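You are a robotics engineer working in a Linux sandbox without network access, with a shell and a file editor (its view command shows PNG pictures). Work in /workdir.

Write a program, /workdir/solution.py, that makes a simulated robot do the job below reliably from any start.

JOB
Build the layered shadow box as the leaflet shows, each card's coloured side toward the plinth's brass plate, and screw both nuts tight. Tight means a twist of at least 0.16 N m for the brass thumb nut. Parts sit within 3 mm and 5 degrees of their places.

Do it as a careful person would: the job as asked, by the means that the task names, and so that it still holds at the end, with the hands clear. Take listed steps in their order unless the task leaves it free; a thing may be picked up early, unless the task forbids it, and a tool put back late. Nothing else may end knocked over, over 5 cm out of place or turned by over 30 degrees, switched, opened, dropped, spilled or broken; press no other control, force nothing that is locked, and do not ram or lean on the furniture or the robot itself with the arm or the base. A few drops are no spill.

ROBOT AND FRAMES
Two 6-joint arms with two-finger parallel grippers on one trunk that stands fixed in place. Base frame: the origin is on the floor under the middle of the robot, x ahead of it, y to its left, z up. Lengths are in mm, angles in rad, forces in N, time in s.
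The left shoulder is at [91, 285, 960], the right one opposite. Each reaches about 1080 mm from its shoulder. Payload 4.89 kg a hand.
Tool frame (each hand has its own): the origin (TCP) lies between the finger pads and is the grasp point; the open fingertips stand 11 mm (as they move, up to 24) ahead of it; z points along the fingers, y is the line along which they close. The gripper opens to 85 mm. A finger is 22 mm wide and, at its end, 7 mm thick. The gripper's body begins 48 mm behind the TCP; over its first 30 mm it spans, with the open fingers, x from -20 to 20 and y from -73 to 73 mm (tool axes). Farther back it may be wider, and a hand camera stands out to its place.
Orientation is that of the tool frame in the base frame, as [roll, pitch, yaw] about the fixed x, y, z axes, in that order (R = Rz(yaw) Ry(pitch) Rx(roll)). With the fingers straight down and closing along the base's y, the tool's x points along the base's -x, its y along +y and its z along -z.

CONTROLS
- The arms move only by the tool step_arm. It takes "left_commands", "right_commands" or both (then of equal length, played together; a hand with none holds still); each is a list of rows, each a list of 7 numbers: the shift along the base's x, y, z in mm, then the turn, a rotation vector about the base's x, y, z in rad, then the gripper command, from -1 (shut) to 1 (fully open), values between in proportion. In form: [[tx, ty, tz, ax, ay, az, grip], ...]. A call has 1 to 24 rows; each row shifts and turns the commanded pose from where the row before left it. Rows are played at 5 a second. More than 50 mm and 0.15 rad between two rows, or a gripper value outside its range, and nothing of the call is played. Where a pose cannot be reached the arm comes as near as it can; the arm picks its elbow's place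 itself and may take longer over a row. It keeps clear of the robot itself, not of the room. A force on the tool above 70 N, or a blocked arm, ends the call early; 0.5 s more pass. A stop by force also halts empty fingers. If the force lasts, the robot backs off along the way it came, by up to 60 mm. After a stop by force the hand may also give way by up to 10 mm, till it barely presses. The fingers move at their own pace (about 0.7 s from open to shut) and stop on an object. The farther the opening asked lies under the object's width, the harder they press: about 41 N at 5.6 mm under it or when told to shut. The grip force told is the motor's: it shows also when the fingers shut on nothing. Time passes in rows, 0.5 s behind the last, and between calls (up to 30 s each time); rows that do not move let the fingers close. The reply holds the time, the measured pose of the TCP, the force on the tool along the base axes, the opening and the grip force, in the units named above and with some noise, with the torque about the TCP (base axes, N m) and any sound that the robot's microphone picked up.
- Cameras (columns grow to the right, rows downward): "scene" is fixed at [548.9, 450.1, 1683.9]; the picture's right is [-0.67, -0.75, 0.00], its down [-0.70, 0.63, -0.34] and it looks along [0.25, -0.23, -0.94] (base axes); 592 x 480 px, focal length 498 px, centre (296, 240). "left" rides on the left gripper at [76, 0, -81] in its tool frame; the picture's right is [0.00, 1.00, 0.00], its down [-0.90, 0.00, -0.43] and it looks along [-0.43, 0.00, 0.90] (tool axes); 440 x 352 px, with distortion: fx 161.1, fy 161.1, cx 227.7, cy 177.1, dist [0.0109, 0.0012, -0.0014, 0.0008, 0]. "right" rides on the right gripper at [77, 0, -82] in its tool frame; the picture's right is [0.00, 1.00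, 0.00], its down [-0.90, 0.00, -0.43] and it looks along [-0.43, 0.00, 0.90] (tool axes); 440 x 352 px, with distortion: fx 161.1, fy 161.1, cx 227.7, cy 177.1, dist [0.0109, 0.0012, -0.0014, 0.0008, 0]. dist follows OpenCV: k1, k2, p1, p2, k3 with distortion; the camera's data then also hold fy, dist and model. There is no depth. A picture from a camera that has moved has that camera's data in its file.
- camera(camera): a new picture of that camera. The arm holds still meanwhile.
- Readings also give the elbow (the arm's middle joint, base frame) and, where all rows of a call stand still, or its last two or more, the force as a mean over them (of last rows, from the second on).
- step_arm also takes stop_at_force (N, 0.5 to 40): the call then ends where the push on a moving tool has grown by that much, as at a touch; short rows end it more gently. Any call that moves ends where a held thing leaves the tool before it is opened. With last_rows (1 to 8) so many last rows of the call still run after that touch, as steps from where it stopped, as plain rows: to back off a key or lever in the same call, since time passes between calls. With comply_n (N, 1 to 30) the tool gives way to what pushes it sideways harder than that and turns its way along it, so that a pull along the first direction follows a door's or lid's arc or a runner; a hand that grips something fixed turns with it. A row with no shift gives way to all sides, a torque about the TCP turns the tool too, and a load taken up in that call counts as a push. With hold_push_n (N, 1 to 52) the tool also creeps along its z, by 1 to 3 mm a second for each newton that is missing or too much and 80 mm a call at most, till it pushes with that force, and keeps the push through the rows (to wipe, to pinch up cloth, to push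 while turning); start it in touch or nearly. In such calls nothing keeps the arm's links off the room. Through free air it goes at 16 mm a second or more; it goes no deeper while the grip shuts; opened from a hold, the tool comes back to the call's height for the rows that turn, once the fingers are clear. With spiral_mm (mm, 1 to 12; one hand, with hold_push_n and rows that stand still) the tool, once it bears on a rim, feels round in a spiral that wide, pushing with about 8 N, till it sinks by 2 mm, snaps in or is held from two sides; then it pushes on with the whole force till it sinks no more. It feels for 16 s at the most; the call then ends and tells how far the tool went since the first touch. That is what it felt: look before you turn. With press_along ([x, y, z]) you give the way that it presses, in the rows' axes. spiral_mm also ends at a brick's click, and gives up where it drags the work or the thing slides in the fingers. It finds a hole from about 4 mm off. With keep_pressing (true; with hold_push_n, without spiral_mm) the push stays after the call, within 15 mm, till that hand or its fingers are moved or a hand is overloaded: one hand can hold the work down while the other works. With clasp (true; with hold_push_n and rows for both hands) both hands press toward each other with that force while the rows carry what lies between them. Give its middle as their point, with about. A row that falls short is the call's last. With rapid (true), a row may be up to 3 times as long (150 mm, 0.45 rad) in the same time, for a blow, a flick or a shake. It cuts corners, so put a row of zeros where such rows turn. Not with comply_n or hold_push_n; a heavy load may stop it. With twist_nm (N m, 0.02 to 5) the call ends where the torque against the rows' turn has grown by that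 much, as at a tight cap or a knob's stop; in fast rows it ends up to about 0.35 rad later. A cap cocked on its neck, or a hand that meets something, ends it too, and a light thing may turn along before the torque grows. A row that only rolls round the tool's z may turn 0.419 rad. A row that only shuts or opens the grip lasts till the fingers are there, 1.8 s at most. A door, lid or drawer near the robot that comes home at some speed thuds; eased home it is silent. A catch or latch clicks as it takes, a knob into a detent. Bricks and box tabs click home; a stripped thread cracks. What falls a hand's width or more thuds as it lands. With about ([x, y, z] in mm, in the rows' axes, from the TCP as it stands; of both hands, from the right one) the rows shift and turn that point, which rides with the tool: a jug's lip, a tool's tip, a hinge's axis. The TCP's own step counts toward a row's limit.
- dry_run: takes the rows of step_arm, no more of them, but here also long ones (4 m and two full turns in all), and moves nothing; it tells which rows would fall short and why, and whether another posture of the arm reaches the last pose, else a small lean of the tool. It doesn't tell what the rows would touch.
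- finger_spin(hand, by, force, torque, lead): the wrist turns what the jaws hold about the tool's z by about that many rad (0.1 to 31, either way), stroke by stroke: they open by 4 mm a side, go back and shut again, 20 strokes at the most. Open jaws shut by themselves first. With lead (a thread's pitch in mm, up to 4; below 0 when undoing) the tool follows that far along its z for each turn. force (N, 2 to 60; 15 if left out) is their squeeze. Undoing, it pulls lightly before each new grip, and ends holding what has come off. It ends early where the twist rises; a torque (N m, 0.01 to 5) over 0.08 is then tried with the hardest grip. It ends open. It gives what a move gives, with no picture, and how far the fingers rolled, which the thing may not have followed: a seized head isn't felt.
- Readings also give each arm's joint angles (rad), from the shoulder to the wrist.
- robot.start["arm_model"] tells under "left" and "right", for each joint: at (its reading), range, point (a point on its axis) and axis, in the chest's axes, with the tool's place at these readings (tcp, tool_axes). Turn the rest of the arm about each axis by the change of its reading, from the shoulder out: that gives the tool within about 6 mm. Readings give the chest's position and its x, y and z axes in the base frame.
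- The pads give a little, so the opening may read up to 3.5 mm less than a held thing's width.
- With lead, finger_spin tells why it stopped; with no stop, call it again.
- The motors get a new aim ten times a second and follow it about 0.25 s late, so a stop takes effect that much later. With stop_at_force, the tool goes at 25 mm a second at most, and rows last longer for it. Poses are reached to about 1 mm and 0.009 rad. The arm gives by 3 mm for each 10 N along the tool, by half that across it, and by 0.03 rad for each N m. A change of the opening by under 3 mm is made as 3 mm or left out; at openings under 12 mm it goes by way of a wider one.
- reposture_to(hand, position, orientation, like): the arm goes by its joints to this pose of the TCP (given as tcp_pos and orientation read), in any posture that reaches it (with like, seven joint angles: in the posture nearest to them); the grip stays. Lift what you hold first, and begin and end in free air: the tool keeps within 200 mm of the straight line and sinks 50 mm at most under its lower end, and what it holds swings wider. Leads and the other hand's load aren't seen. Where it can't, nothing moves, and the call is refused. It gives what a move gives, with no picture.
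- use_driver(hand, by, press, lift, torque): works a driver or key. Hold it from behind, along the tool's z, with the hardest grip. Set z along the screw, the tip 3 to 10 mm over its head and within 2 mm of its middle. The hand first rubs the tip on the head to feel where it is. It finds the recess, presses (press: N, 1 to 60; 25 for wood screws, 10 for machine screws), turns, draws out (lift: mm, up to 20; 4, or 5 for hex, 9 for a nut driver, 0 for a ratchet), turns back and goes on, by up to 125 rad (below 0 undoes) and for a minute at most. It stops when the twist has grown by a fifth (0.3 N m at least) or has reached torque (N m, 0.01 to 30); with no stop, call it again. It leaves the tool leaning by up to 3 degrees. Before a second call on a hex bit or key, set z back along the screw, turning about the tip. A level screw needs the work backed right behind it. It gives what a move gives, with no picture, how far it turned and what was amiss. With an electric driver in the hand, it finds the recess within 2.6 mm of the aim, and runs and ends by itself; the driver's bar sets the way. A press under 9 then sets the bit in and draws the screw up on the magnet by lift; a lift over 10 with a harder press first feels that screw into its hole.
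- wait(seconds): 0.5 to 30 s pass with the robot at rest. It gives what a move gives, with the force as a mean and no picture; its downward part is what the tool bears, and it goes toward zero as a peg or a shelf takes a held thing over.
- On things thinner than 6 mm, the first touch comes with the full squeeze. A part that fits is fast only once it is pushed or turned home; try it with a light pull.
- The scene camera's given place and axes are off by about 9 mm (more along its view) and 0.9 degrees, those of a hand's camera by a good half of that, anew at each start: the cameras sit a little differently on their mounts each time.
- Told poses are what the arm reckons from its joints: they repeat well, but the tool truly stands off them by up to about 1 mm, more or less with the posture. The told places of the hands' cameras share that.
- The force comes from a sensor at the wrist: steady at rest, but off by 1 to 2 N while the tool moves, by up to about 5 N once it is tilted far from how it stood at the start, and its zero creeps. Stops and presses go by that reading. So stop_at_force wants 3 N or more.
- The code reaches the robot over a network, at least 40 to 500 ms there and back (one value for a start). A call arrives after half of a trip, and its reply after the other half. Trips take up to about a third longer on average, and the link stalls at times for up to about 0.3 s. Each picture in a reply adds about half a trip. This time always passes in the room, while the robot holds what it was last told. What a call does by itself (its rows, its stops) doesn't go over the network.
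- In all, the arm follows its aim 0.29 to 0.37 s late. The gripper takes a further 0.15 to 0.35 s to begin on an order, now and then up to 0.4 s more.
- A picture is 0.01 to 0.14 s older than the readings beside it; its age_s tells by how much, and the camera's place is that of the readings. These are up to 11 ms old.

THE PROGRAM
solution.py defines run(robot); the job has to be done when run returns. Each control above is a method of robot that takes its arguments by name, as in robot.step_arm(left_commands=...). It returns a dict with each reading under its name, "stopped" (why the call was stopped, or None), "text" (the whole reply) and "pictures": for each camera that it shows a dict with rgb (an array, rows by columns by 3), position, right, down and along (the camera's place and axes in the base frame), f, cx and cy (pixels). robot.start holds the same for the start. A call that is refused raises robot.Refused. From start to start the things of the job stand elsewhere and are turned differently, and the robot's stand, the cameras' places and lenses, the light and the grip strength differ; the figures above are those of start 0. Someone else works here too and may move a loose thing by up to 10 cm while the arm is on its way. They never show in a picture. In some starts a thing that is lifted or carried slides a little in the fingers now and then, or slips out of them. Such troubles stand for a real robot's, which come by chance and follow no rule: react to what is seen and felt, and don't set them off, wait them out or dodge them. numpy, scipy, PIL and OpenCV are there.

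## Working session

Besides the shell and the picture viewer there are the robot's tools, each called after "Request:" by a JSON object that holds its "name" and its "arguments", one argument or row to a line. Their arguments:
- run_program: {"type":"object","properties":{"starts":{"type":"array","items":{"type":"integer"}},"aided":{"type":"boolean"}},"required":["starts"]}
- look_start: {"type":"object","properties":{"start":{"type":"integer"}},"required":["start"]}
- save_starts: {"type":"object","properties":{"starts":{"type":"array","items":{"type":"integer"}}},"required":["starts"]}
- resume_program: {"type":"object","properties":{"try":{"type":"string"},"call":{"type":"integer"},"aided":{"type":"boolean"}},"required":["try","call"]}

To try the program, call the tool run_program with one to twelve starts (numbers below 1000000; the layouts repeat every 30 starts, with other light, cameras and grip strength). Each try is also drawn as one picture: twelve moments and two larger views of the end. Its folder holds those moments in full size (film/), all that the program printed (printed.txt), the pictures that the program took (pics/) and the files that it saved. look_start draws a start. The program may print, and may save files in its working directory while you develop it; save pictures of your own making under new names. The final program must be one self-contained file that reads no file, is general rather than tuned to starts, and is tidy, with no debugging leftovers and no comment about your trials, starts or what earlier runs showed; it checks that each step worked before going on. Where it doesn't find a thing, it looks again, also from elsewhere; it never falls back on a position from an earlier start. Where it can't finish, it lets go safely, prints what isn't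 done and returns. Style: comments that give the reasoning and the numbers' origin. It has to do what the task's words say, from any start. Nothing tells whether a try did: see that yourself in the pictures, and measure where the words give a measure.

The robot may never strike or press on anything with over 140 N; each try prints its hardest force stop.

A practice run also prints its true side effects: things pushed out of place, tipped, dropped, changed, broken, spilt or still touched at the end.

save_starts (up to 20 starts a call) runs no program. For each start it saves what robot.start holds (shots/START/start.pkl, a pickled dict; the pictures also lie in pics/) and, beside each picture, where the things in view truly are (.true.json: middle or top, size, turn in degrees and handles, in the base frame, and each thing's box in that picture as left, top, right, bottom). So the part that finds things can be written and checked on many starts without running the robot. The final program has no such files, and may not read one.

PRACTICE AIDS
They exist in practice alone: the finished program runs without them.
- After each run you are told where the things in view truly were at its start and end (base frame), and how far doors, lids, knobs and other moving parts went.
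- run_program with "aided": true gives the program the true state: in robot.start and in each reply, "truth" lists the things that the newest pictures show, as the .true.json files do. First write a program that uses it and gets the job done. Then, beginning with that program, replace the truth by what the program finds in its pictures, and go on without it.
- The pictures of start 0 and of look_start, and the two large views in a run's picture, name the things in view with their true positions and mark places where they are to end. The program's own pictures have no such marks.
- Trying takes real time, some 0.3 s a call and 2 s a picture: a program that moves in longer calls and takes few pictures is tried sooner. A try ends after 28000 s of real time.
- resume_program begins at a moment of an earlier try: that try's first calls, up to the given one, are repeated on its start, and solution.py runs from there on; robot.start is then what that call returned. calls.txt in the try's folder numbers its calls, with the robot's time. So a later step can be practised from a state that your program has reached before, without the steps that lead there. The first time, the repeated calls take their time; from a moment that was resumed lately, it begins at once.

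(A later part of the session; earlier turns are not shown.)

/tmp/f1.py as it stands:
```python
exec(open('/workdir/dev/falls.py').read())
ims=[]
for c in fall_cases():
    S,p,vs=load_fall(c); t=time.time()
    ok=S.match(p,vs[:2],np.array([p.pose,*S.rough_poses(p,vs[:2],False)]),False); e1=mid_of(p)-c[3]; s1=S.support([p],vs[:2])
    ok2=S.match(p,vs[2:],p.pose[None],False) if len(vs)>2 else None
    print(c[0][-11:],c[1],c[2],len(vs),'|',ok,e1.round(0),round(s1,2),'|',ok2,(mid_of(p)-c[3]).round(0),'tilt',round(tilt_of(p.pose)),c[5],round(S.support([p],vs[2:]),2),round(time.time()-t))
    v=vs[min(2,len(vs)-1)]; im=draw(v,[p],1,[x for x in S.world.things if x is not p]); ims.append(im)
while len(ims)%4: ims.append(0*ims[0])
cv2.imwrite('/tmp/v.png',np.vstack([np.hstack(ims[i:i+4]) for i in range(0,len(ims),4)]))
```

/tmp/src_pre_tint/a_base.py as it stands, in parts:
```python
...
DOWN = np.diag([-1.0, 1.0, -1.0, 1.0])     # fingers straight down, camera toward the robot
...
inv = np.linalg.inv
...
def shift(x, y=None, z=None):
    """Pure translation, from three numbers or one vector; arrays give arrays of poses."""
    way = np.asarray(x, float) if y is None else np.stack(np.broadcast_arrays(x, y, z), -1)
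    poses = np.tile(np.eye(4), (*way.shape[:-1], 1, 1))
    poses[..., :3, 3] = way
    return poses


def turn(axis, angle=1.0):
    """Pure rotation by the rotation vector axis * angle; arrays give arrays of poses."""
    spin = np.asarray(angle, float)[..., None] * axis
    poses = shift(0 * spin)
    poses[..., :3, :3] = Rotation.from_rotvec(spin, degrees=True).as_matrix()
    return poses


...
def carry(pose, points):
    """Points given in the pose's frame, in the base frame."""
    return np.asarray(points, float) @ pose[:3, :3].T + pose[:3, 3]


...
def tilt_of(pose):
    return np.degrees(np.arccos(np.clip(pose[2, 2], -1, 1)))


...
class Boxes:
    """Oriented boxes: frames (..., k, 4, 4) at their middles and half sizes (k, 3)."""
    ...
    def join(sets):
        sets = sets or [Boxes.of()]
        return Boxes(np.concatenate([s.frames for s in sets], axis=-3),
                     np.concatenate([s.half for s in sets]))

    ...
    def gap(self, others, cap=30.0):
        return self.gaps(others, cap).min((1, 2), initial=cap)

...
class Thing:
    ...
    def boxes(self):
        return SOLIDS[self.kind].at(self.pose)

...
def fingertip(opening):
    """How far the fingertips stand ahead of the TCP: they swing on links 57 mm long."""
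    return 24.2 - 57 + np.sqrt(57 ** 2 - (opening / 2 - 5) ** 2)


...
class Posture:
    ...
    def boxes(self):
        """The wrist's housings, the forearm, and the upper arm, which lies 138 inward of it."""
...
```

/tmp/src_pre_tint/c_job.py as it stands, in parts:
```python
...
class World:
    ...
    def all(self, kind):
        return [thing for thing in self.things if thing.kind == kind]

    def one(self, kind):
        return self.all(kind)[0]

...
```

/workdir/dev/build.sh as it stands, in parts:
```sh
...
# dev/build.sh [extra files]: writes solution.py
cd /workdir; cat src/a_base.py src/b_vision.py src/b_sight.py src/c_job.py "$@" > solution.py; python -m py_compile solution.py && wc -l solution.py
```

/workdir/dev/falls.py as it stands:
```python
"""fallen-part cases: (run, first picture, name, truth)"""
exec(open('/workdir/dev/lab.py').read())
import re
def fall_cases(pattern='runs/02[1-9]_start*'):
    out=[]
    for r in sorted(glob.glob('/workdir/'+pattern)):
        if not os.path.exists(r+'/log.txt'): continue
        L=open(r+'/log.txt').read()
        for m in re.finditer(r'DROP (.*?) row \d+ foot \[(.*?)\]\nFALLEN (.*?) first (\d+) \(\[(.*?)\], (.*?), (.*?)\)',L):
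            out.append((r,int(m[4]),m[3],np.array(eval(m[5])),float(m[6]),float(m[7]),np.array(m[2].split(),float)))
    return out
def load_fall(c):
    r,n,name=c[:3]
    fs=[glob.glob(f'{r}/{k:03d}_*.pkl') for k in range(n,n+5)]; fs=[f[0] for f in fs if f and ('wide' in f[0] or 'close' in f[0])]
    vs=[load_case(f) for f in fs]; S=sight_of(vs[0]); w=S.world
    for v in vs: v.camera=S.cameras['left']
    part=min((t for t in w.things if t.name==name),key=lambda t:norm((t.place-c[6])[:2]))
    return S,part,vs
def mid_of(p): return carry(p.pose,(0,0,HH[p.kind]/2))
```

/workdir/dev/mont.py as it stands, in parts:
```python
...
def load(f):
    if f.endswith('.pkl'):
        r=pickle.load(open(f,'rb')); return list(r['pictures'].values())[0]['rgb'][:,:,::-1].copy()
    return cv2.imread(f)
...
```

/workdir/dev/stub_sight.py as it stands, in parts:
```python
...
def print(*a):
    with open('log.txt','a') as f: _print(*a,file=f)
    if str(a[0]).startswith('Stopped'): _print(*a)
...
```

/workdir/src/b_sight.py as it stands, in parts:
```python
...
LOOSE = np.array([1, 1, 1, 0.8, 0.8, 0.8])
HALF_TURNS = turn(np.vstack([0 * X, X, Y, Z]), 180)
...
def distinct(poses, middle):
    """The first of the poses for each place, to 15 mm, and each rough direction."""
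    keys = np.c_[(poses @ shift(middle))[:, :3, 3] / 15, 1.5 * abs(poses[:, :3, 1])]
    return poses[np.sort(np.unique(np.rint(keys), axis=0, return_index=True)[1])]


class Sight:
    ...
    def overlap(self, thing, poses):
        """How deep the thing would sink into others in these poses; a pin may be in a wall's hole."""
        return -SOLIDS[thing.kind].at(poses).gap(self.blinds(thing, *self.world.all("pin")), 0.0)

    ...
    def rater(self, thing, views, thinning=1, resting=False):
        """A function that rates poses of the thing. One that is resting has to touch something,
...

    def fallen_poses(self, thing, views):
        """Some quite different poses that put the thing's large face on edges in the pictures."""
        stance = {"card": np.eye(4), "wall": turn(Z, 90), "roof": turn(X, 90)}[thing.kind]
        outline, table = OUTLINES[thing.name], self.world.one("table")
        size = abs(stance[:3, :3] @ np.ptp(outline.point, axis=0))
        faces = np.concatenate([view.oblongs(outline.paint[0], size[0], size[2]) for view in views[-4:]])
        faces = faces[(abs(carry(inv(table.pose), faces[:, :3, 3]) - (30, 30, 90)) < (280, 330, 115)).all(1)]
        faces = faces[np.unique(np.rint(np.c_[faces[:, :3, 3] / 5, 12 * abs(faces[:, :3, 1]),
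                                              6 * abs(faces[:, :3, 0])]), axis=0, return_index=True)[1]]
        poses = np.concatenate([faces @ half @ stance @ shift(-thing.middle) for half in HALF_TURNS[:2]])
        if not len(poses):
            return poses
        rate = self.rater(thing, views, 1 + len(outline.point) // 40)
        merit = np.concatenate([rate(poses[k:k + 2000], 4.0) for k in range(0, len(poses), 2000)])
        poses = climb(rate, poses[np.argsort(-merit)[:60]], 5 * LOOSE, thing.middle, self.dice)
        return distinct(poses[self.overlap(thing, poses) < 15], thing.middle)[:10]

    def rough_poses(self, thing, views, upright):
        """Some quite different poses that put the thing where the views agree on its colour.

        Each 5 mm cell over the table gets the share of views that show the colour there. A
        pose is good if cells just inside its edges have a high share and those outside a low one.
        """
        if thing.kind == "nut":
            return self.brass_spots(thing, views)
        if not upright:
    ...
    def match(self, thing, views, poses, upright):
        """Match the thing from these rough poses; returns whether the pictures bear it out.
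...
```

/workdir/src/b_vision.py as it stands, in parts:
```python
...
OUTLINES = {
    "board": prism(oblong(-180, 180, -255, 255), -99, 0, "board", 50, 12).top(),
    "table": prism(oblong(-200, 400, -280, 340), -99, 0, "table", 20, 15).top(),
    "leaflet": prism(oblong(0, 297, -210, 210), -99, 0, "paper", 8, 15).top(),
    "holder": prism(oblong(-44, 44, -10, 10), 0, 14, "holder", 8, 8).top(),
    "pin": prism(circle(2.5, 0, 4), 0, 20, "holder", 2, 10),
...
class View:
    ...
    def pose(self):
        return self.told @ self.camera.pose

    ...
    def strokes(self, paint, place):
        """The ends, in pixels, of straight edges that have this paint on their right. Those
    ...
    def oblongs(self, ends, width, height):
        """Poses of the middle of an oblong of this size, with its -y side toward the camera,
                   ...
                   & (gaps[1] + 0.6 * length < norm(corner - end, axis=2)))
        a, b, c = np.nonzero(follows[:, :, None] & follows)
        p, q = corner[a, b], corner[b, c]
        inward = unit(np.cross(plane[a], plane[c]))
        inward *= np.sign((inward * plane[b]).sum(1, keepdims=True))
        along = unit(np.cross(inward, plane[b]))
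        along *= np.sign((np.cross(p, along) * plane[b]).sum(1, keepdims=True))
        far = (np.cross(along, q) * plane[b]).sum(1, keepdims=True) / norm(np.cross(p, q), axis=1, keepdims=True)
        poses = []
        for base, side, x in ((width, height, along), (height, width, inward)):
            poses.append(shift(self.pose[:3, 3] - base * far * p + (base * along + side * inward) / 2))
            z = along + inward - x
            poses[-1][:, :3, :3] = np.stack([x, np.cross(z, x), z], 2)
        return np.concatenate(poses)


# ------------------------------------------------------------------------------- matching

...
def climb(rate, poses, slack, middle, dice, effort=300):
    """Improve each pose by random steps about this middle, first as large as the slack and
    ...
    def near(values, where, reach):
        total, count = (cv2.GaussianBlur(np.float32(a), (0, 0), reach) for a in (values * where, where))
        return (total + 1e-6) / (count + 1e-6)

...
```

View /tmp/v.png

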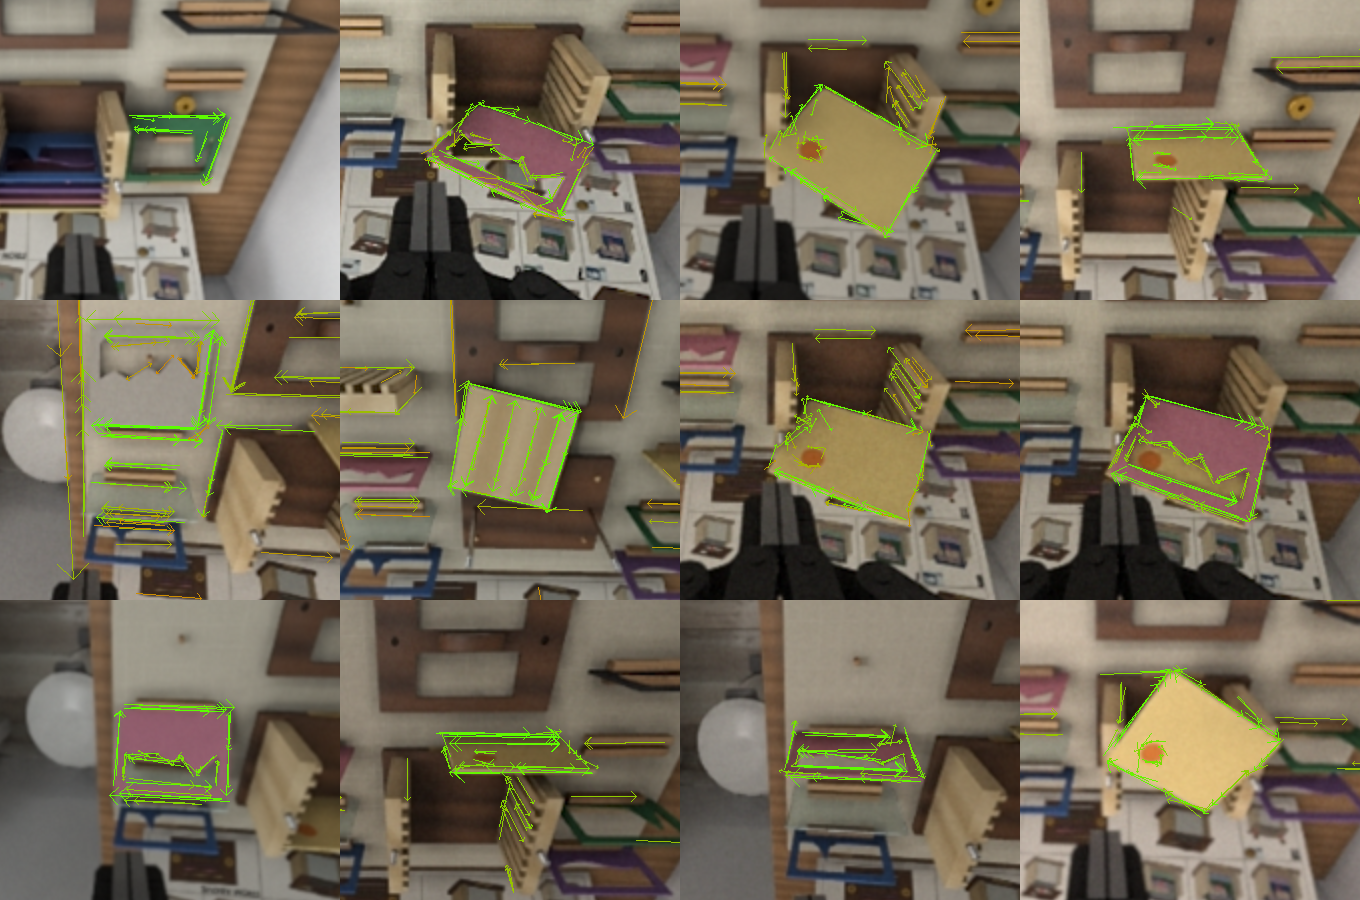

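```bash
cd /workdir; python - <<'EOF'
p='src/b_vision.py'; s=open(p).read()
a=s.index('        poses = []\n        for base, side, x in'); b=s.index('# ------------------------------------------------------------------------------- matching')
s=s[:a]+'''        away = np.cross(along, inward)
        away *= np.sign((away * p).sum(1, keepdims=True))
        poses = []
        for base, side, x in ((width, height, along), (height, width, inward)):
            poses.append(shift(self.pose[:3, 3] - base * far * p + (base * along + side * inward) / 2))
            poses[-1][:, :3, :3] = np.stack([x, away, np.cross(x, away)], 2)
        return np.concatenate(poses)


'''+s[b:]
open(p,'w').write(s)
p='src/b_sight.py'; s=open(p).read()
a=s.index('    def fallen_poses(self'); b=s.index('    def rough_poses(self')
s=s[:a]+'''    def fallen_poses(self, thing, views):
        """Some quite different poses that put one of the thing's two large faces on edges in
        the newest pictures."""
        stance = {"card": np.eye(4), "wall": turn(Z, 90), "roof": turn(X, 90)}[thing.kind]
        outline, table = OUTLINES[thing.name], self.world.one("table")
        size = abs(stance[:3, :3] @ np.ptp(outline.point, axis=0))
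        rate, found = self.rater(thing, views, 1 + len(outline.point) // 40), []
        for paint, halves in zip(outline.paint[0], (HALF_TURNS[::2], HALF_TURNS[1::2])):
            faces = np.concatenate([view.oblongs(view.strokes(paint, thing.place), size[0], size[2])
                                    for view in views[-3:]])
            faces = faces[(abs(carry(inv(table.pose), faces[:, :3, 3]) - (30, 30, 90)) < (280, 330, 115)).all(1)]
            keys = np.c_[faces[:, :3, 3] / 6, 10 * faces[:, :3, 1], 5 * abs(faces[:, :3, 0])]
            faces = faces[np.unique(np.rint(keys), axis=0, return_index=True)[1]]
            poses = (faces[:, None] @ halves).reshape(-1, 4, 4) @ stance @ shift(-thing.middle)
            for some in np.array_split(poses, 1 + len(poses) // 2000) if len(poses) else []:
                some = some[self.overlap(thing, some) < 15]
                found += zip(rate(some, 3.0), some, itertools.repeat(halves is HALF_TURNS))
        if not found:
            return np.zeros((0, 4, 4))
        poses = np.array([option[1] for option in sorted(found, key=first, reverse=True)[:40]])
        return distinct(climb(rate, poses, 4 * LOOSE, thing.middle, self.dice), thing.middle)[:10]

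'''+s[b:]
s=s.replace("found += zip(rate(some, 3.0), some, itertools.repeat(halves is HALF_TURNS))","found += zip(rate(some, 3.0), some)")
s=s.replace("[option[1] for option in sorted(found, key=first, reverse=True)[:40]]","[pose for _, pose in sorted(found, key=first, reverse=True)[:40]]")
open(p,'w').write(s)
EOF
time python /tmp/f1.py
```

```text
/021_start0 34 green card 5 | True [ 73. -40.  83.] 0.38 | False [ 73. -40.  83.] tilt 65 90.0 0.13 7
021_start10 19 pink card 5 | True [-0.  1.  0.] 0.64 | True [-1.  1. -0.] tilt 33 34.0 0.56 7
021_start12 14 yellow card 5 | True [0. 1. 1.] 0.68 | True [ 1.  1. -0.] tilt 42 42.0 0.71 6
021_start14 14 yellow card 5 | True [-0. -1.  0.] 0.77 | True [-0. -0. -0.] tilt 9 9.0 0.69 5
021_start14 20 pink card 5 | True [ 0. -0.  3.] 0.64 | True [1. 0. 1.] tilt 99 100.0 0.56 6
021_start19 7 wall 5 | True [-0.  1. -1.] 0.75 | True [-0.  1. -0.] tilt 77 77.0 0.61 6
/021_start2 14 yellow card 5 | True [-1. -1.  1.] 0.68 | True [-1. -1. -0.] tilt 29 29.0 0.63 6
/021_start2 20 pink card 5 | False [-1. -2.  1.] 0.61 | False [-0. -2.  1.] tilt 30 30.0 0.64 7
021_start20 19 pink card 5 | True [-2.  0.  1.] 0.59 | True [-2. -0. -0.] tilt 45 46.0 0.6 7
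/021_start5 14 yellow card 5 | True [-0.  0.  0.] 0.68 | True [-0.  1.  0.] tilt 0 0.0 0.6 7
/021_start5 20 pink card 5 | True [ 0.  1. -2.] 0.63 | True [-1.  2. -0.] tilt 3 4.0 0.49 7
/021_start8 14 yellow card 5 | True [-0.  1.  2.] 0.73 | True [-0.  1.  1.] tilt 91 90.0 0.69 6
real	1m19.714s
user	1m53.724s
sys	0m0.199s
```

View /tmp/v.png

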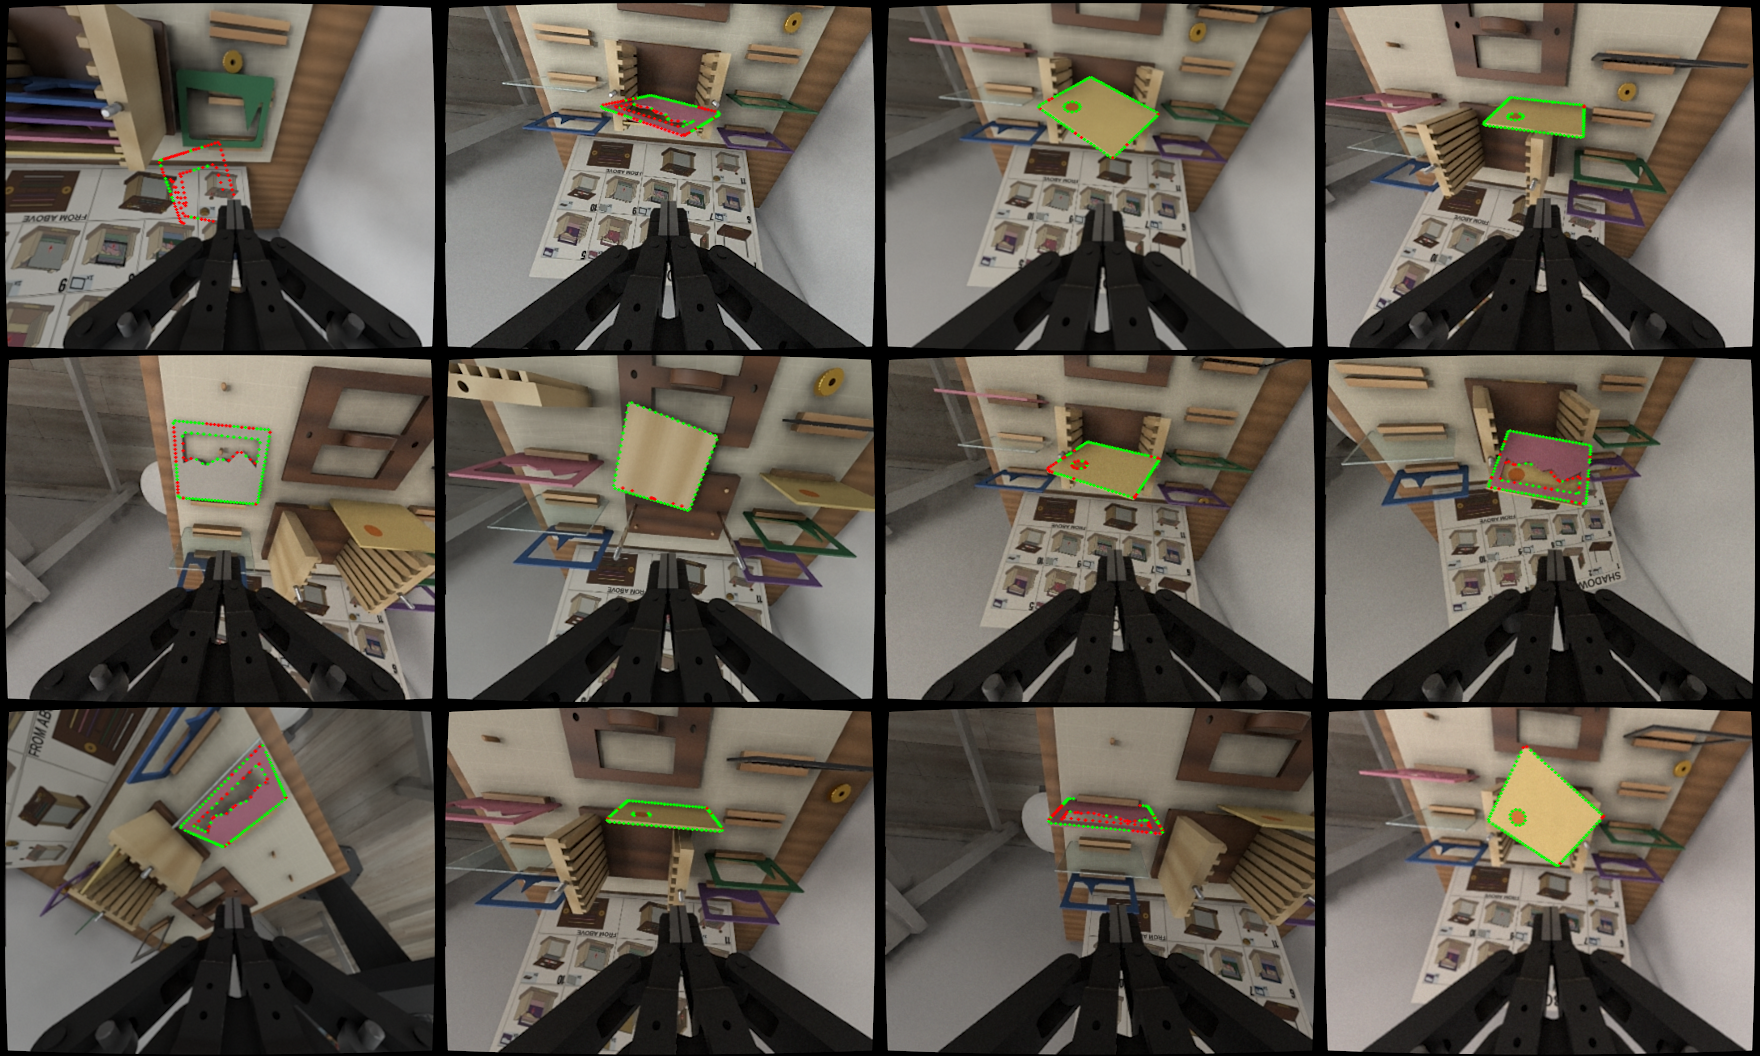

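```bash
cd /workdir
export OMP_NUM_THREADS=1 OPENBLAS_NUM_THREADS=1; R=(runs/018_start*); python dev/reg.py ${R[@]:0:5} > /tmp/r1.txt & python dev/reg.py ${R[@]:5} > /tmp/r2.txt; wait; cat /tmp/r1.txt /tmp/r2.txt; cat dev/mock.py; sed -n 1,200p dev/stub_sight.py | head -130
```

```text
018_start181 max [0.9 0.8 0.  0.  0.  0.2] {'board': 0.72, 'plinth': 0.5, 'roof': 0.6, 'wall': 0.65, 'card': 0.42} {'card_left': 0.45, 'cardright': 0.7, 'roof_left': 0.0, 'roofright': 0.43, 'wall_left': 0.58} 51
018_start182 max [0.9 0.3 0.  0.  0.  0.1] {'board': 0.56, 'plinth': 0.51, 'roof': 0.62, 'wall': 0.66, 'card': 0.54} {'card_left': 0.41, 'cardright': 0.66, 'roof_left': 0.5, 'roofright': 0.4, 'wall_left': 0.68} 47
018_start184 max [0.5 1.  0.  0.  0.  0.1] {'board': 0.81, 'plinth': 0.55, 'roof': 0.63, 'wall': 0.69, 'card': 0.55} {'card_left': 0.55, 'cardright': 0.76, 'roof_left': 0.27, 'roofright': 0.47, 'wall_left': 0.67} 48
018_start187 max [1.4 0.8 0.  0.  0.  0.1] {'board': 0.69, 'plinth': 0.53, 'roof': 0.65, 'wall': 0.68, 'card': 0.57} {'card_left': 0.49, 'cardright': 0.61, 'roof_left': 0.31, 'roofright': 0.43, 'wall_left': 0.62} 51
018_start188 max [0.7 0.7 0.  0.  0.  0.1] {'board': 0.65, 'plinth': 0.55, 'roof': 0.68, 'wall': 0.67, 'card': 0.54} {'card_left': 0.47, 'cardright': 0.75, 'roof_left': 0.56, 'roofright': 0.48, 'wall_left': 0.59} 49
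018_start189 max [1.4 1.  0.  0.  0.  0.2] {'board': 0.81, 'plinth': 0.56, 'roof': 0.69, 'wall': 0.67, 'card': 0.57} {'card_left': 0.45, 'cardright': 0.71, 'roof_left': 0.27, 'roofright': 0.45, 'wall_left': 0.65} 51
018_start193 max [1.1 0.3 0.  0.  0.  0.1] {'board': 0.67, 'plinth': 0.58, 'roof': 0.65, 'wall': 0.68, 'card': 0.57} {'card_left': 0.59, 'cardright': 0.62, 'roof_left': 0.53, 'roofright': 0.35, 'wall_left': 0.64} 47
018_start197 max [1.  1.  0.  0.  0.  0.2] {'board': 0.71, 'plinth': 0.48, 'roof': 0.47, 'wall': 0.63, 'card': 0.45} {'card_left': 0.5, 'cardright': 0.73, 'roof_left': 0.47, 'roofright': 0.44, 'wall_left': 0.58} 48
018_start198 FAIL GiveUp("the plinth's brass plate is not in sight")
018_start199 max [0.7 0.6 0.  0.  0.  0.4] {'board': 0.6, 'plinth': 0.51, 'roof': 0.67, 'wall': 0.6, 'card': 0.51} {'card_left': 0.5, 'cardright': 0.75, 'roof_left': 0.53, 'roofright': 0.44, 'wall_left': 0.65} 50
"""kinematic mock robot, for testing the planning offline"""
import sys,pickle,json,glob,time,numpy as np
from scipy.spatial.transform import Rotation as Rot
def truth_of(s):
    T={}
    for f in glob.glob(f'/workdir/shots/{s}/pics/*.true.json'):
        for t in json.load(open(f))['things']: T[(t['name'],tuple(t['centre']))]=t
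    return list(T.values())
class Mock:
    class Refused(Exception): pass
    def __init__(s,n,g):
        s.start=pickle.load(open(f'/workdir/shots/{n}/start.pkl','rb')); s.start['truth']=truth_of(n); s.st={k:v for k,v in s.start.items() if k!='pictures'}; s.g=g; s.calls=0; s.width=None
    def step_arm(s,left_commands=None,right_commands=None,**k):
        s.calls+=1; st=dict(s.st)
        for h,rows in(('left',left_commands),('right',right_commands)):
            if not rows: continue
            assert len(rows)<=24
            p=np.array(st[h+'_tcp_pos'],float); R=Rot.from_euler('xyz',st[h+'_orientation'])
            for r in rows:
                assert np.linalg.norm(r[:3])<=50 and np.linalg.norm(r[3:6])<=.15 and -1<=r[6]<=1
                p+=r[:3]; R=Rot.from_rotvec(r[3:6])*R
            st[h+'_tcp_pos']=list(p); st[h+'_orientation']=list(R.as_euler('xyz')); w=42.5*(rows[-1][6]+1)
            if h=='left':
                if w>0: s.held=None
                elif st['left_opening']>0 and s.width: s.held=s.width; s.width=None
                w=max(w,getattr(s,'held',None) or 0)
            st[h+'_opening']=w; st['t']=round(st['t']+len(rows)*.2+.9,1)
        s.st=st; return st
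    def finger_spin(s,**k):
        st=dict(s.st); st['stopped']='the twist at the wrist rose to the torque asked for'; st['fingers rolled']=36; s.st['left_opening']=st['left_opening']=35; s.st['t']+=140; return st
if __name__=='__main__':
    g={}; exec(open('/workdir/src/a_base.py').read()+open('/workdir/dev/stub_sight.py').read()+open('/workdir/src/c_job.py').read(),g)
    S=g['Sight']; J=g['Job']; V=len(sys.argv)<3
    S.shot=lambda s,*a:{'truth':s.w.robot.start['truth']}
    def confirm(s,p): s.w.robot.width=g['GRIP_WIDTH'][p.kind]; return True
    S.confirm=confirm; S.check_load=lambda s:(s.w.left.load.kind in('roof','card') and s.w.right.travel(s.watch_pose())) or True; S.height_over_seat=lambda s,p,seat:s.w.built.__setitem__(p,seat) or 0; S.find_nuts=lambda *a:None
    S.find_again=lambda s,p,*a:print('   at',p.name,p.place,round(g['tilt_of'](p.pose)),len(s.w.built),end='')
    S.calibrate_right=lambda s:s.w.right.travel(s.watch_pose())
    _grip=J.grip
    def grip(s,gr):
        _grip(s,gr); a=s.arm
        if V: print(f"  t={s.world.readings['t']} {a.load.name} tcp {a.pose[:3,3]} z {a.pose[:3,2]*10} x {a.pose[:3,0]} spare {a.spare(a.pose[None])}")
    J.grip=grip; g['print']=lambda *a:None if '##' in a[0] else print(' |',a[0].replace('The shadow box is built and both nuts are tight.','OK'),end='')
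    for n in sys.argv[1:]:
        t=time.time(); m=Mock(int(n),g); print('== start',n,end=''); g['run'](m); print(' | sim',m.st['t'],'calls',m.calls,'cpu',round(time.time()-t,1))

import pickle
_print=print
def print(*a):
    with open('log.txt','a') as f: _print(*a,file=f)
    if str(a[0]).startswith('Stopped'): _print(*a)
_take=Arm.take
def take(self,reply):
    load=self.load; t0=self.world.readings['t']; p0=self.pose[:3,3]
    try: return _take(self,reply)
    except Slipped:
        print(f"  ## slip {load.name} call t {t0}..{reply['t']} from {p0} at {self.pose[:3,3]} {reply['stopped']}"); raise
    finally:
        if self.load and self.hand=='left' and 'truth' in reply:
            c=[t for t in reply['truth'] if t_kind(t)[1]==load.name]; h={'wall':101,'card':100,'roof':38,'nut':15}[load.kind]; mid=carry(load.pose,(0,0,h/2))
            if c:
                t=min(c,key=lambda t:norm(t['centre']-mid)); off=self.pose[:3,:3].T@(t['centre']-mid); dt=t['tilt']-tilt_of(load.pose)
                key=np.r_[off,dt]
                if norm(key-getattr(self,'key',0))>2.2: print(f"  ## inhand t {reply['t']} {load.name} off(tool) {off} tilt {t['tilt']} vs {tilt_of(load.pose):.1f} tcp {self.pose[:3,3]}"); self.key=key
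        elif self.hand=='left': self.key=0
Arm.take=take
np.set_printoptions(precision=1,suppress=True,linewidth=200)
NAMES={'yellow':'yellow card','pink':'pink card','purple':'purple card','blue':'blue card','green':'green card','black':'black card','pane':'clear pane'}
def t_kind(t):
    n=t['name']
    for k in ('plinth','wall','roof','nut'):
        if k in n: return k,k
    for k in NAMES:
        if k in n: return 'card',NAMES[k]
    return None,None
def t_pose(t):
    k,_=t_kind(t); h={'plinth':141,'wall':101,'card':100,'roof':38,'nut':15}[k]
    R=turn(Z,t['yaw'])
    c=np.array(t['centre'],float)
    if k=='nut' and t['tilt']>3:
        R=turn(X,-t['tilt']) if t['tilt']>80 and c[1]>515 else turn(Y,-t['tilt'])
    P=shift(c)@R@shift(0,0,-h/2)
    if t['tilt']<=3 and abs(P[2,3]-749)<1.1: P[2,3]=749
    if t['tilt']<=3 and abs(P[2,3]-740)<1.1: P[2,3]=740
    return P
CAMERA=shift(76,0,-81)@frame(np.zeros(3),(-.431,0,.902),Y)
def aim(eye,target,up,above=15):
    """tool pose with the camera at eye and target `above` degrees over the picture's middle"""
    ahead=unit(np.asarray(target,float)-eye)
    return frame(eye,ahead,np.cross(ahead,up))@turn(X,-above)@inv(CAMERA)
class Sight:
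    def __init__(s,world):
        s.w=world; s.n=0; s.seen={}; s.truth=list(world.robot.start.get('truth',[]))
        orig=world.robot.step_arm
    def shot(s,tag,cam='left'):
        r=s.w.robot.camera(camera=cam)
        d=dict(r); d['state']={k:v for k,v in s.w.readings.items() if k not in('pictures','text','truth')}
        d['things']=[(t.name,t.kind,t.pose.copy()) for t in s.w.things]; d['load']=s.w.left.load.name if s.w.left.load else None; d['hold']=s.w.left.hold
        pickle.dump(d,open(f'{s.n:03d}_{tag}_{cam}.pkl','wb')); s.n+=1
        s.truth=r['truth']; s.watch(); return r
    def match(s,th,truth=None):
        c=[t for t in (truth or s.truth) if t_kind(t)[1]==th.name]
        if th.kind in('wall','nut'):
            o=[x for x in s.w.all(th.kind) if x is not th]
            c=[t for t in c if not any(norm(t_pose(t)[:3,3]-x.place)<12 for x in o)]
        return min(c,key=lambda t:norm(t_pose(t)[:3,3]-th.place)) if c else None
    def watch(s):
        for th in s.w.things:
            if th.kind in('plinth','wall','card','roof','nut') and th is not s.w.left.load:
                t=s.match(th)
                if t is None: continue
                key=(tuple(t['centre']),t['tilt'])
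                if norm(t_pose(t)[:3,3]-th.place)>3 and s.seen.get(th)!=key:
                    print(f"  !! t={s.w.readings['t']} {th.name} expected {th.place} is",t['centre'],t['yaw'],t['tilt'])
                s.seen[th]=key
    def note(s,tag):
        a=s.w.left; x=''
        if a.load:
            t=s.match(a.load,s.w.readings.get('truth'))
            if t:
                h={'wall':101,'card':100,'roof':38,'nut':15}[a.load.kind]
                x=f"{a.load.name} off {np.array(t['centre'])-carry(a.load.pose,(0,0,h/2))} yaw {t['yaw']} tilt {t['tilt']}"
        print(f"t={s.w.readings['t']} {tag} tcp {a.pose[:3,3]} op {a.opening} {x}")
    def survey(s):
        w=s.w; a=w.left; T=list(w.robot.start['truth'])
        a.travel(aim(np.array([570,300,1160.]),(800,300,749),-X),0.0); T+=s.shot('over')['truth']
        y=[t for t in T if 'yellow' in t['name']][0]; B=shift(y['centre'][0],y['centre'][1]-182,749)
        w.things=[Thing('board','board',B),Thing('table','table',B@shift(0,0,-9)),Thing('leaflet','leaflet',B@shift(188.5,0,-9)@turn(Y,-60))]
        for x,yy in((-70,182),(0,182),(70,182),(140,182),(5,-182),(72,-182),(140,-182)): w.things.append(Thing('holder','holder',B@shift(x,yy,0)@turn(Z,-90)))
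        s.add(T)
        for t in w.all('wall'): w.things.append(Thing('pin','pin',t.pose@shift(-3,0,0)))
        for i,(e,t,u) in enumerate((((-220,110,270),(20,170,40),-X),((-20,60,300),(30,200,0),Y),((-200,0,230),(60,0,10),-X),((-20,-40,300),(0,-190,0),-Y),((-220,-120,270),(0,-170,40),-X))):
            a.travel(aim(carry(B,e),carry(B,t),u)); s.add(s.shot('survey')['truth'])
    def add(s,T):
        for t in T:
            k,n=t_kind(t)
            if k and not any(x.name==n and (k not in('wall','nut') or norm(x.place-t_pose(t)[:3,3])<12) for x in s.w.things) and len([x for x in s.w.things if x.name==n])<2: s.w.things.append(Thing(n,k,t_pose(t)))
    def confirm(s,part):
        s.shot('confirm_'+part.kind); t=s.match(part)
        return t is not None and norm(t_pose(t)[:3,3]-part.place)<3
    def check_load(s):
        a=s.w.left; s.shot('hover_'+a.load.kind)
        t=s.match(a.load); h={'wall':101,'card':100,'roof':38,'nut':15}[a.load.kind]
        if a.load.kind=='card': s.shot('hover_card','right')
        p=s.match(s.w.one('plinth'))
        if p and norm(t_pose(p)[:3,3]-s.w.one('plinth').place)>2: s.w.put(s.w.one('plinth'),t_pose(p))
        s.note('hover')
        if t:
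            off=np.array(t['centre'])-carry(a.load.pose,(0,0,h/2))
            if norm(off)>1.8:
                off=a.pose[:3,:3].T@off; off[1]=0; a.hold=shift(off)@a.hold; a.load.pose=a.pose@a.hold; print('  !! slid',off,t['tilt'])
    def check_seated(s,part):
        s.shot('seated_'+part.kind); t=s.match(part); print('   seated',part.name,t and (t['centre'],t['yaw'],t['tilt']))
    def find_again(s,part):
        a=s.w.left; B=s.w.one('board').pose
        c=np.clip(carry(inv(B),part.place),(-150,-150,0),(60,120,0))
        a.travel(aim(carry(B,c+(-120,0,290)),part.place,-X)); s.shot('again_'+part.kind); t=s.match(part)
        if t is None: s.shot('again','scene'); t=s.match(part)
        if t is None: raise GiveUp('lost')
        print('   found',part.name,t['centre'],t['yaw'],t['tilt'])
        if t['tilt']>10 and part.kind!='nut': s.shot('fallen','scene'); raise GiveUp('fallen')
        part.pose=t_pose(t)
    def find_nuts(s):
        for n in s.w.all('nut'): s.find_again(n)
    def watch_pose(s):
        p=s.w.one('plinth').place
        return aim(p+(-320,-110,190),p+(0,0,130),Z+.8*Y,20)
```

```bash
cd /workdir; cat > /tmp/f6.py <<'EOF'
exec(open('/workdir/dev/falls.py').read())
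T={}
for c in fall_cases():
    S,p,vs=load_fall(c)
    S.match(p,vs[1:],np.array([p.pose,*S.rough_poses(p,vs[1:],False)]),False); T[c[0],c[1]]=p.pose; print((mid_of(p)-c[3]).round(),end='')
pickle.dump(T,open('/workdir/dev/fall_truth.pkl','wb'))
EOF
python /tmp/f6.py; cat > /tmp/p1.py <<'EOF'
exec(open('/workdir/dev/falls.py').read())
T=pickle.load(open('/workdir/dev/fall_truth.pkl','rb'))
SLABS={"card":(shift(0,0,50),(124,3,100)),"wall":(shift(0,0,50.5)@turn(Z,90),(104,20,101)),"roof":(shift(0,0,4)@turn(X,90),(176,8,124))}
OP={"card":22,"wall":48,"roof":30}
def pinches(part,edge,offset,lean,tip,depth,aside,flip):
    slab,(w,t,h)=SLABS[part.kind]
    edge=np.floor(edge)%4; far=np.where(edge%2,w,h)/2; half=np.where(edge%2,h,w)/2
    at=slab@turn(Y,90*edge)@shift(offset*(half-6),0,far)@turn(Y,lean)@turn(Z,180*np.floor(flip))@DOWN
    tool=shift(0,0,depth-fingertip(t))
    corner=shift(0,np.sign(tip)*t/2,0)
    return at@corner@turn(X,-tip)@inv(corner)@shift(0,aside*(OP[part.kind]-t)/2,0)@tool, inv(at@tool)
def search(rate,low,high,dice):
    numbers=dice.uniform(low,high,(4000,len(low)))
    for spread in (0.1,0.07,0.05,0.04,0.025,0.015,0.01,0.0):
        m=rate(numbers); elite=numbers[np.argsort(-m)[:25]]
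        around=np.repeat(elite,16,axis=0); around+=spread*(high-low)*dice.normal(size=around.shape)*(dice.random(around.shape)<.6)
        numbers=np.vstack([elite,np.clip(around,low,high)])
    return m.max(),elite[0]
for c in fall_cases():
    S,p,vs=load_fall(c); p.pose=T[c[0],c[1]]; w=S.world
    print(c[0][-11:],c[2],mid_of(p).round(),round(tilt_of(p.pose)))
    for arm in (w.left,w.right):
        fixed=Boxes.join([t.boxes for t in w.things]); rest=Boxes.join([t.boxes for t in w.things if t is not p])
        def rate(n):
            tool,hold=pinches(p,*n.T); P=p.pose@tool; out=shift(-25*P[:,:3,2])@P; up=shift(80*Z)@P
            spare=np.min([arm.spare(x) for x in(P,out,up)],0); gap=np.full(len(n),-30.); near=np.flatnonzero(spare>-30)
            for k in range(0,len(near),200):
                s=near[k:k+200]; gap[s]=np.min([arm.boxes(x[s],OP[p.kind]).gap(f,10.) for x,f in((P,fixed),(out,fixed),(up,rest))],0)
            fault=np.minimum(gap-1,0)+.5*np.minimum(spare,0); ease=30+2*np.minimum(gap,3)+.5*gap+.35*np.minimum(spare,25)
            rate.info=gap,spare
            return np.where(fault<0,fault,ease-.2*abs(n[:,3])-.08*abs(n[:,2])-(16-n[:,4])-2*abs(n[:,5]))
        t=time.time(); m,n=search(rate,np.array([0,-1,-50,-52,6,-1,0.]),np.array([4,1,50,52,16,1,1.999]),np.random.default_rng(0)); rate(n[None])
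        print('    ',arm.hand,round(m,1),n.round(1),np.round(rate.info,1).ravel(),(p.pose@pinches(p,*n[None].T)[0][0])[:3,2],round(time.time()-t))
EOF
python /tmp/p1.py
```

```text
[-0. -0.  1.][ 0.  1. -0.][ 1.  1. -0.][-0. -0. -0.][1. 0. 1.][-0.  1. -1.][-1. -1. -0.][ 27.  -0. -75.][-2. -0. -0.][-0.  1.  0.][ 0.  1. -0.][-0.  1.  1.]/021_start0 green card [884. 415. 767.] 91
     left -2.4 [  2.4  -0.8   5.7 -52.   15.3   1.    1.4] [-1.4 19.1] [ 0.6  -0.07 -0.8 ] 1
     right -23.1 [  2.5  -0.9 -27.5  37.1   6.    0.6   0.7] [ -8.  -28.3] [ 0.7   0.36 -0.62] 1
021_start10 pink card [868. 254. 891.] 33
     left 47.4 [ 0.5 -0.9 -2.3 -6.1 16.   0.1  1.8] [ 8.6 25.9] [ 0.07  0.51 -0.86] 1
     right 43.6 [  0.8   0.7  16.9 -14.1  16.    0.2   1.5] [ 6.8 25. ] [ 0.21  0.75 -0.63] 1
021_start12 yellow card [850. 257. 886.] 42
     left 42.7 [  0.7  -0.4   0.  -21.5  16.    0.4   1.9] [ 6.  25.4] [ 0.06  0.55 -0.83] 1
     right 40.5 [  0.5   0.6  17.7 -23.3  16.    0.3   2. ] [ 4.9 24.8] [ 0.16  0.75 -0.65] 1
021_start14 yellow card [790. 315. 799.] 9
     left 49.4 [ 0.9  0.7  0.3 -0.  16.   0.   1.6] [ 9.5 64.7] [-0.16  0.01 -0.99] 1
     right 41.3 [ 0.8  0.9 40.6 14.4 15.9 -0.1  0.3] [ 6.1 24.8] [ 0.13  0.63 -0.76] 1
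021_start14 pink card [743.  72. 760.] 99
     left 23.5 [ 1.7  1.  -2.8 52.   7.4 -0.7  1.3] [ 2.4 23.1] [ 0.15  0.62 -0.77] 1
     right 24.8 [  1.3   1.    4.8 -48.3   6.    0.6   0.2] [ 3.  24.7] [ 0.06  0.66 -0.75] 1
021_start19 wall [782. 326. 778.] 77
     left 18.1 [  0.    0.7  30.7 -52.    6.3   0.5   0.4] [ 1.2 26.9] [-0.39 -0.22 -0.89] 1
     right -4.7 [  2.5   0.4  24.4 -52.    6.9   1.    0.7] [-3.7 22.8] [ 0.77  0.1  -0.64] 1
/021_start2 yellow card [858. 249. 895.] 29
     left 44.5 [ 0.9 -0.9 -0.1 16.2 16.  -0.2  0.2] [ 6.9 25.3] [ 0.04  0.42 -0.91] 1
     right 40.5 [ 0.8  1.  24.8 21.2 15.8 -0.3  0.1] [ 5.6 25. ] [ 0.16  0.73 -0.66] 1
/021_start2 pink card [883. 254. 819.] 0
     left -3.2 [  0.4   0.8  38.3 -22.8   6.    0.7   2. ] [-2.2 23.5] [ 0.39  0.57 -0.72] 1
     right -3.1 [  0.6   0.8  40.1 -21.    6.1   0.9   1.7] [-2.1 29.9] [ 0.36  0.6  -0.71] 1
021_start20 pink card [828.  73. 798.] 45
     left 33.6 [  0.1  -0.9 -20.4  33.8  12.3  -0.3   0.5] [ 3.2 25.1] [-0.16 -0.29 -0.94] 1
     right 40.1 [  1.7   0.4 -39.4  -3.4  16.    0.    1.3] [ 8.7 10.4] [-0.41  0.77 -0.48] 1
/021_start5 yellow card [784. 301. 799.] 0
     left 49.4 [ 0.6  0.3 -0.5  0.  16.   0.   1.4] [ 9.5 64.5] [-0.   -0.01 -1.  ] 1
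     right 45.4 [ 1.   0.8 36.8  3.3 16.  -0.   0. ] [ 8.7 25.2] [ 0.06  0.6  -0.8 ] 1
/021_start5 pink card [798.  74. 799.] 4
     left 49.5 [ 0.8  0.5  0.2  0.  16.  -0.   1.2] [ 9.5 43. ] [-0.07  0.01 -1.  ] 1
     right 49.1 [ 0.9  1.   4.4 -0.1 16.  -0.   1.1] [ 9.5 25.4] [-0.07  0.08 -0.99] 1
/021_start8 yellow card [825. 312. 872.] 91
     left 45.6 [  2.1  -0.3  -8.1 -10.3  16.    0.1   1.3] [ 7.8 25.2] [ 0.9  -0.38 -0.2 ] 1
     right 47.1 [ 1.5  0.4  0.1  7.8 16.  -0.1  0. ] [ 8.3 34.2] [ 0.51  0.85 -0.14] 1
```

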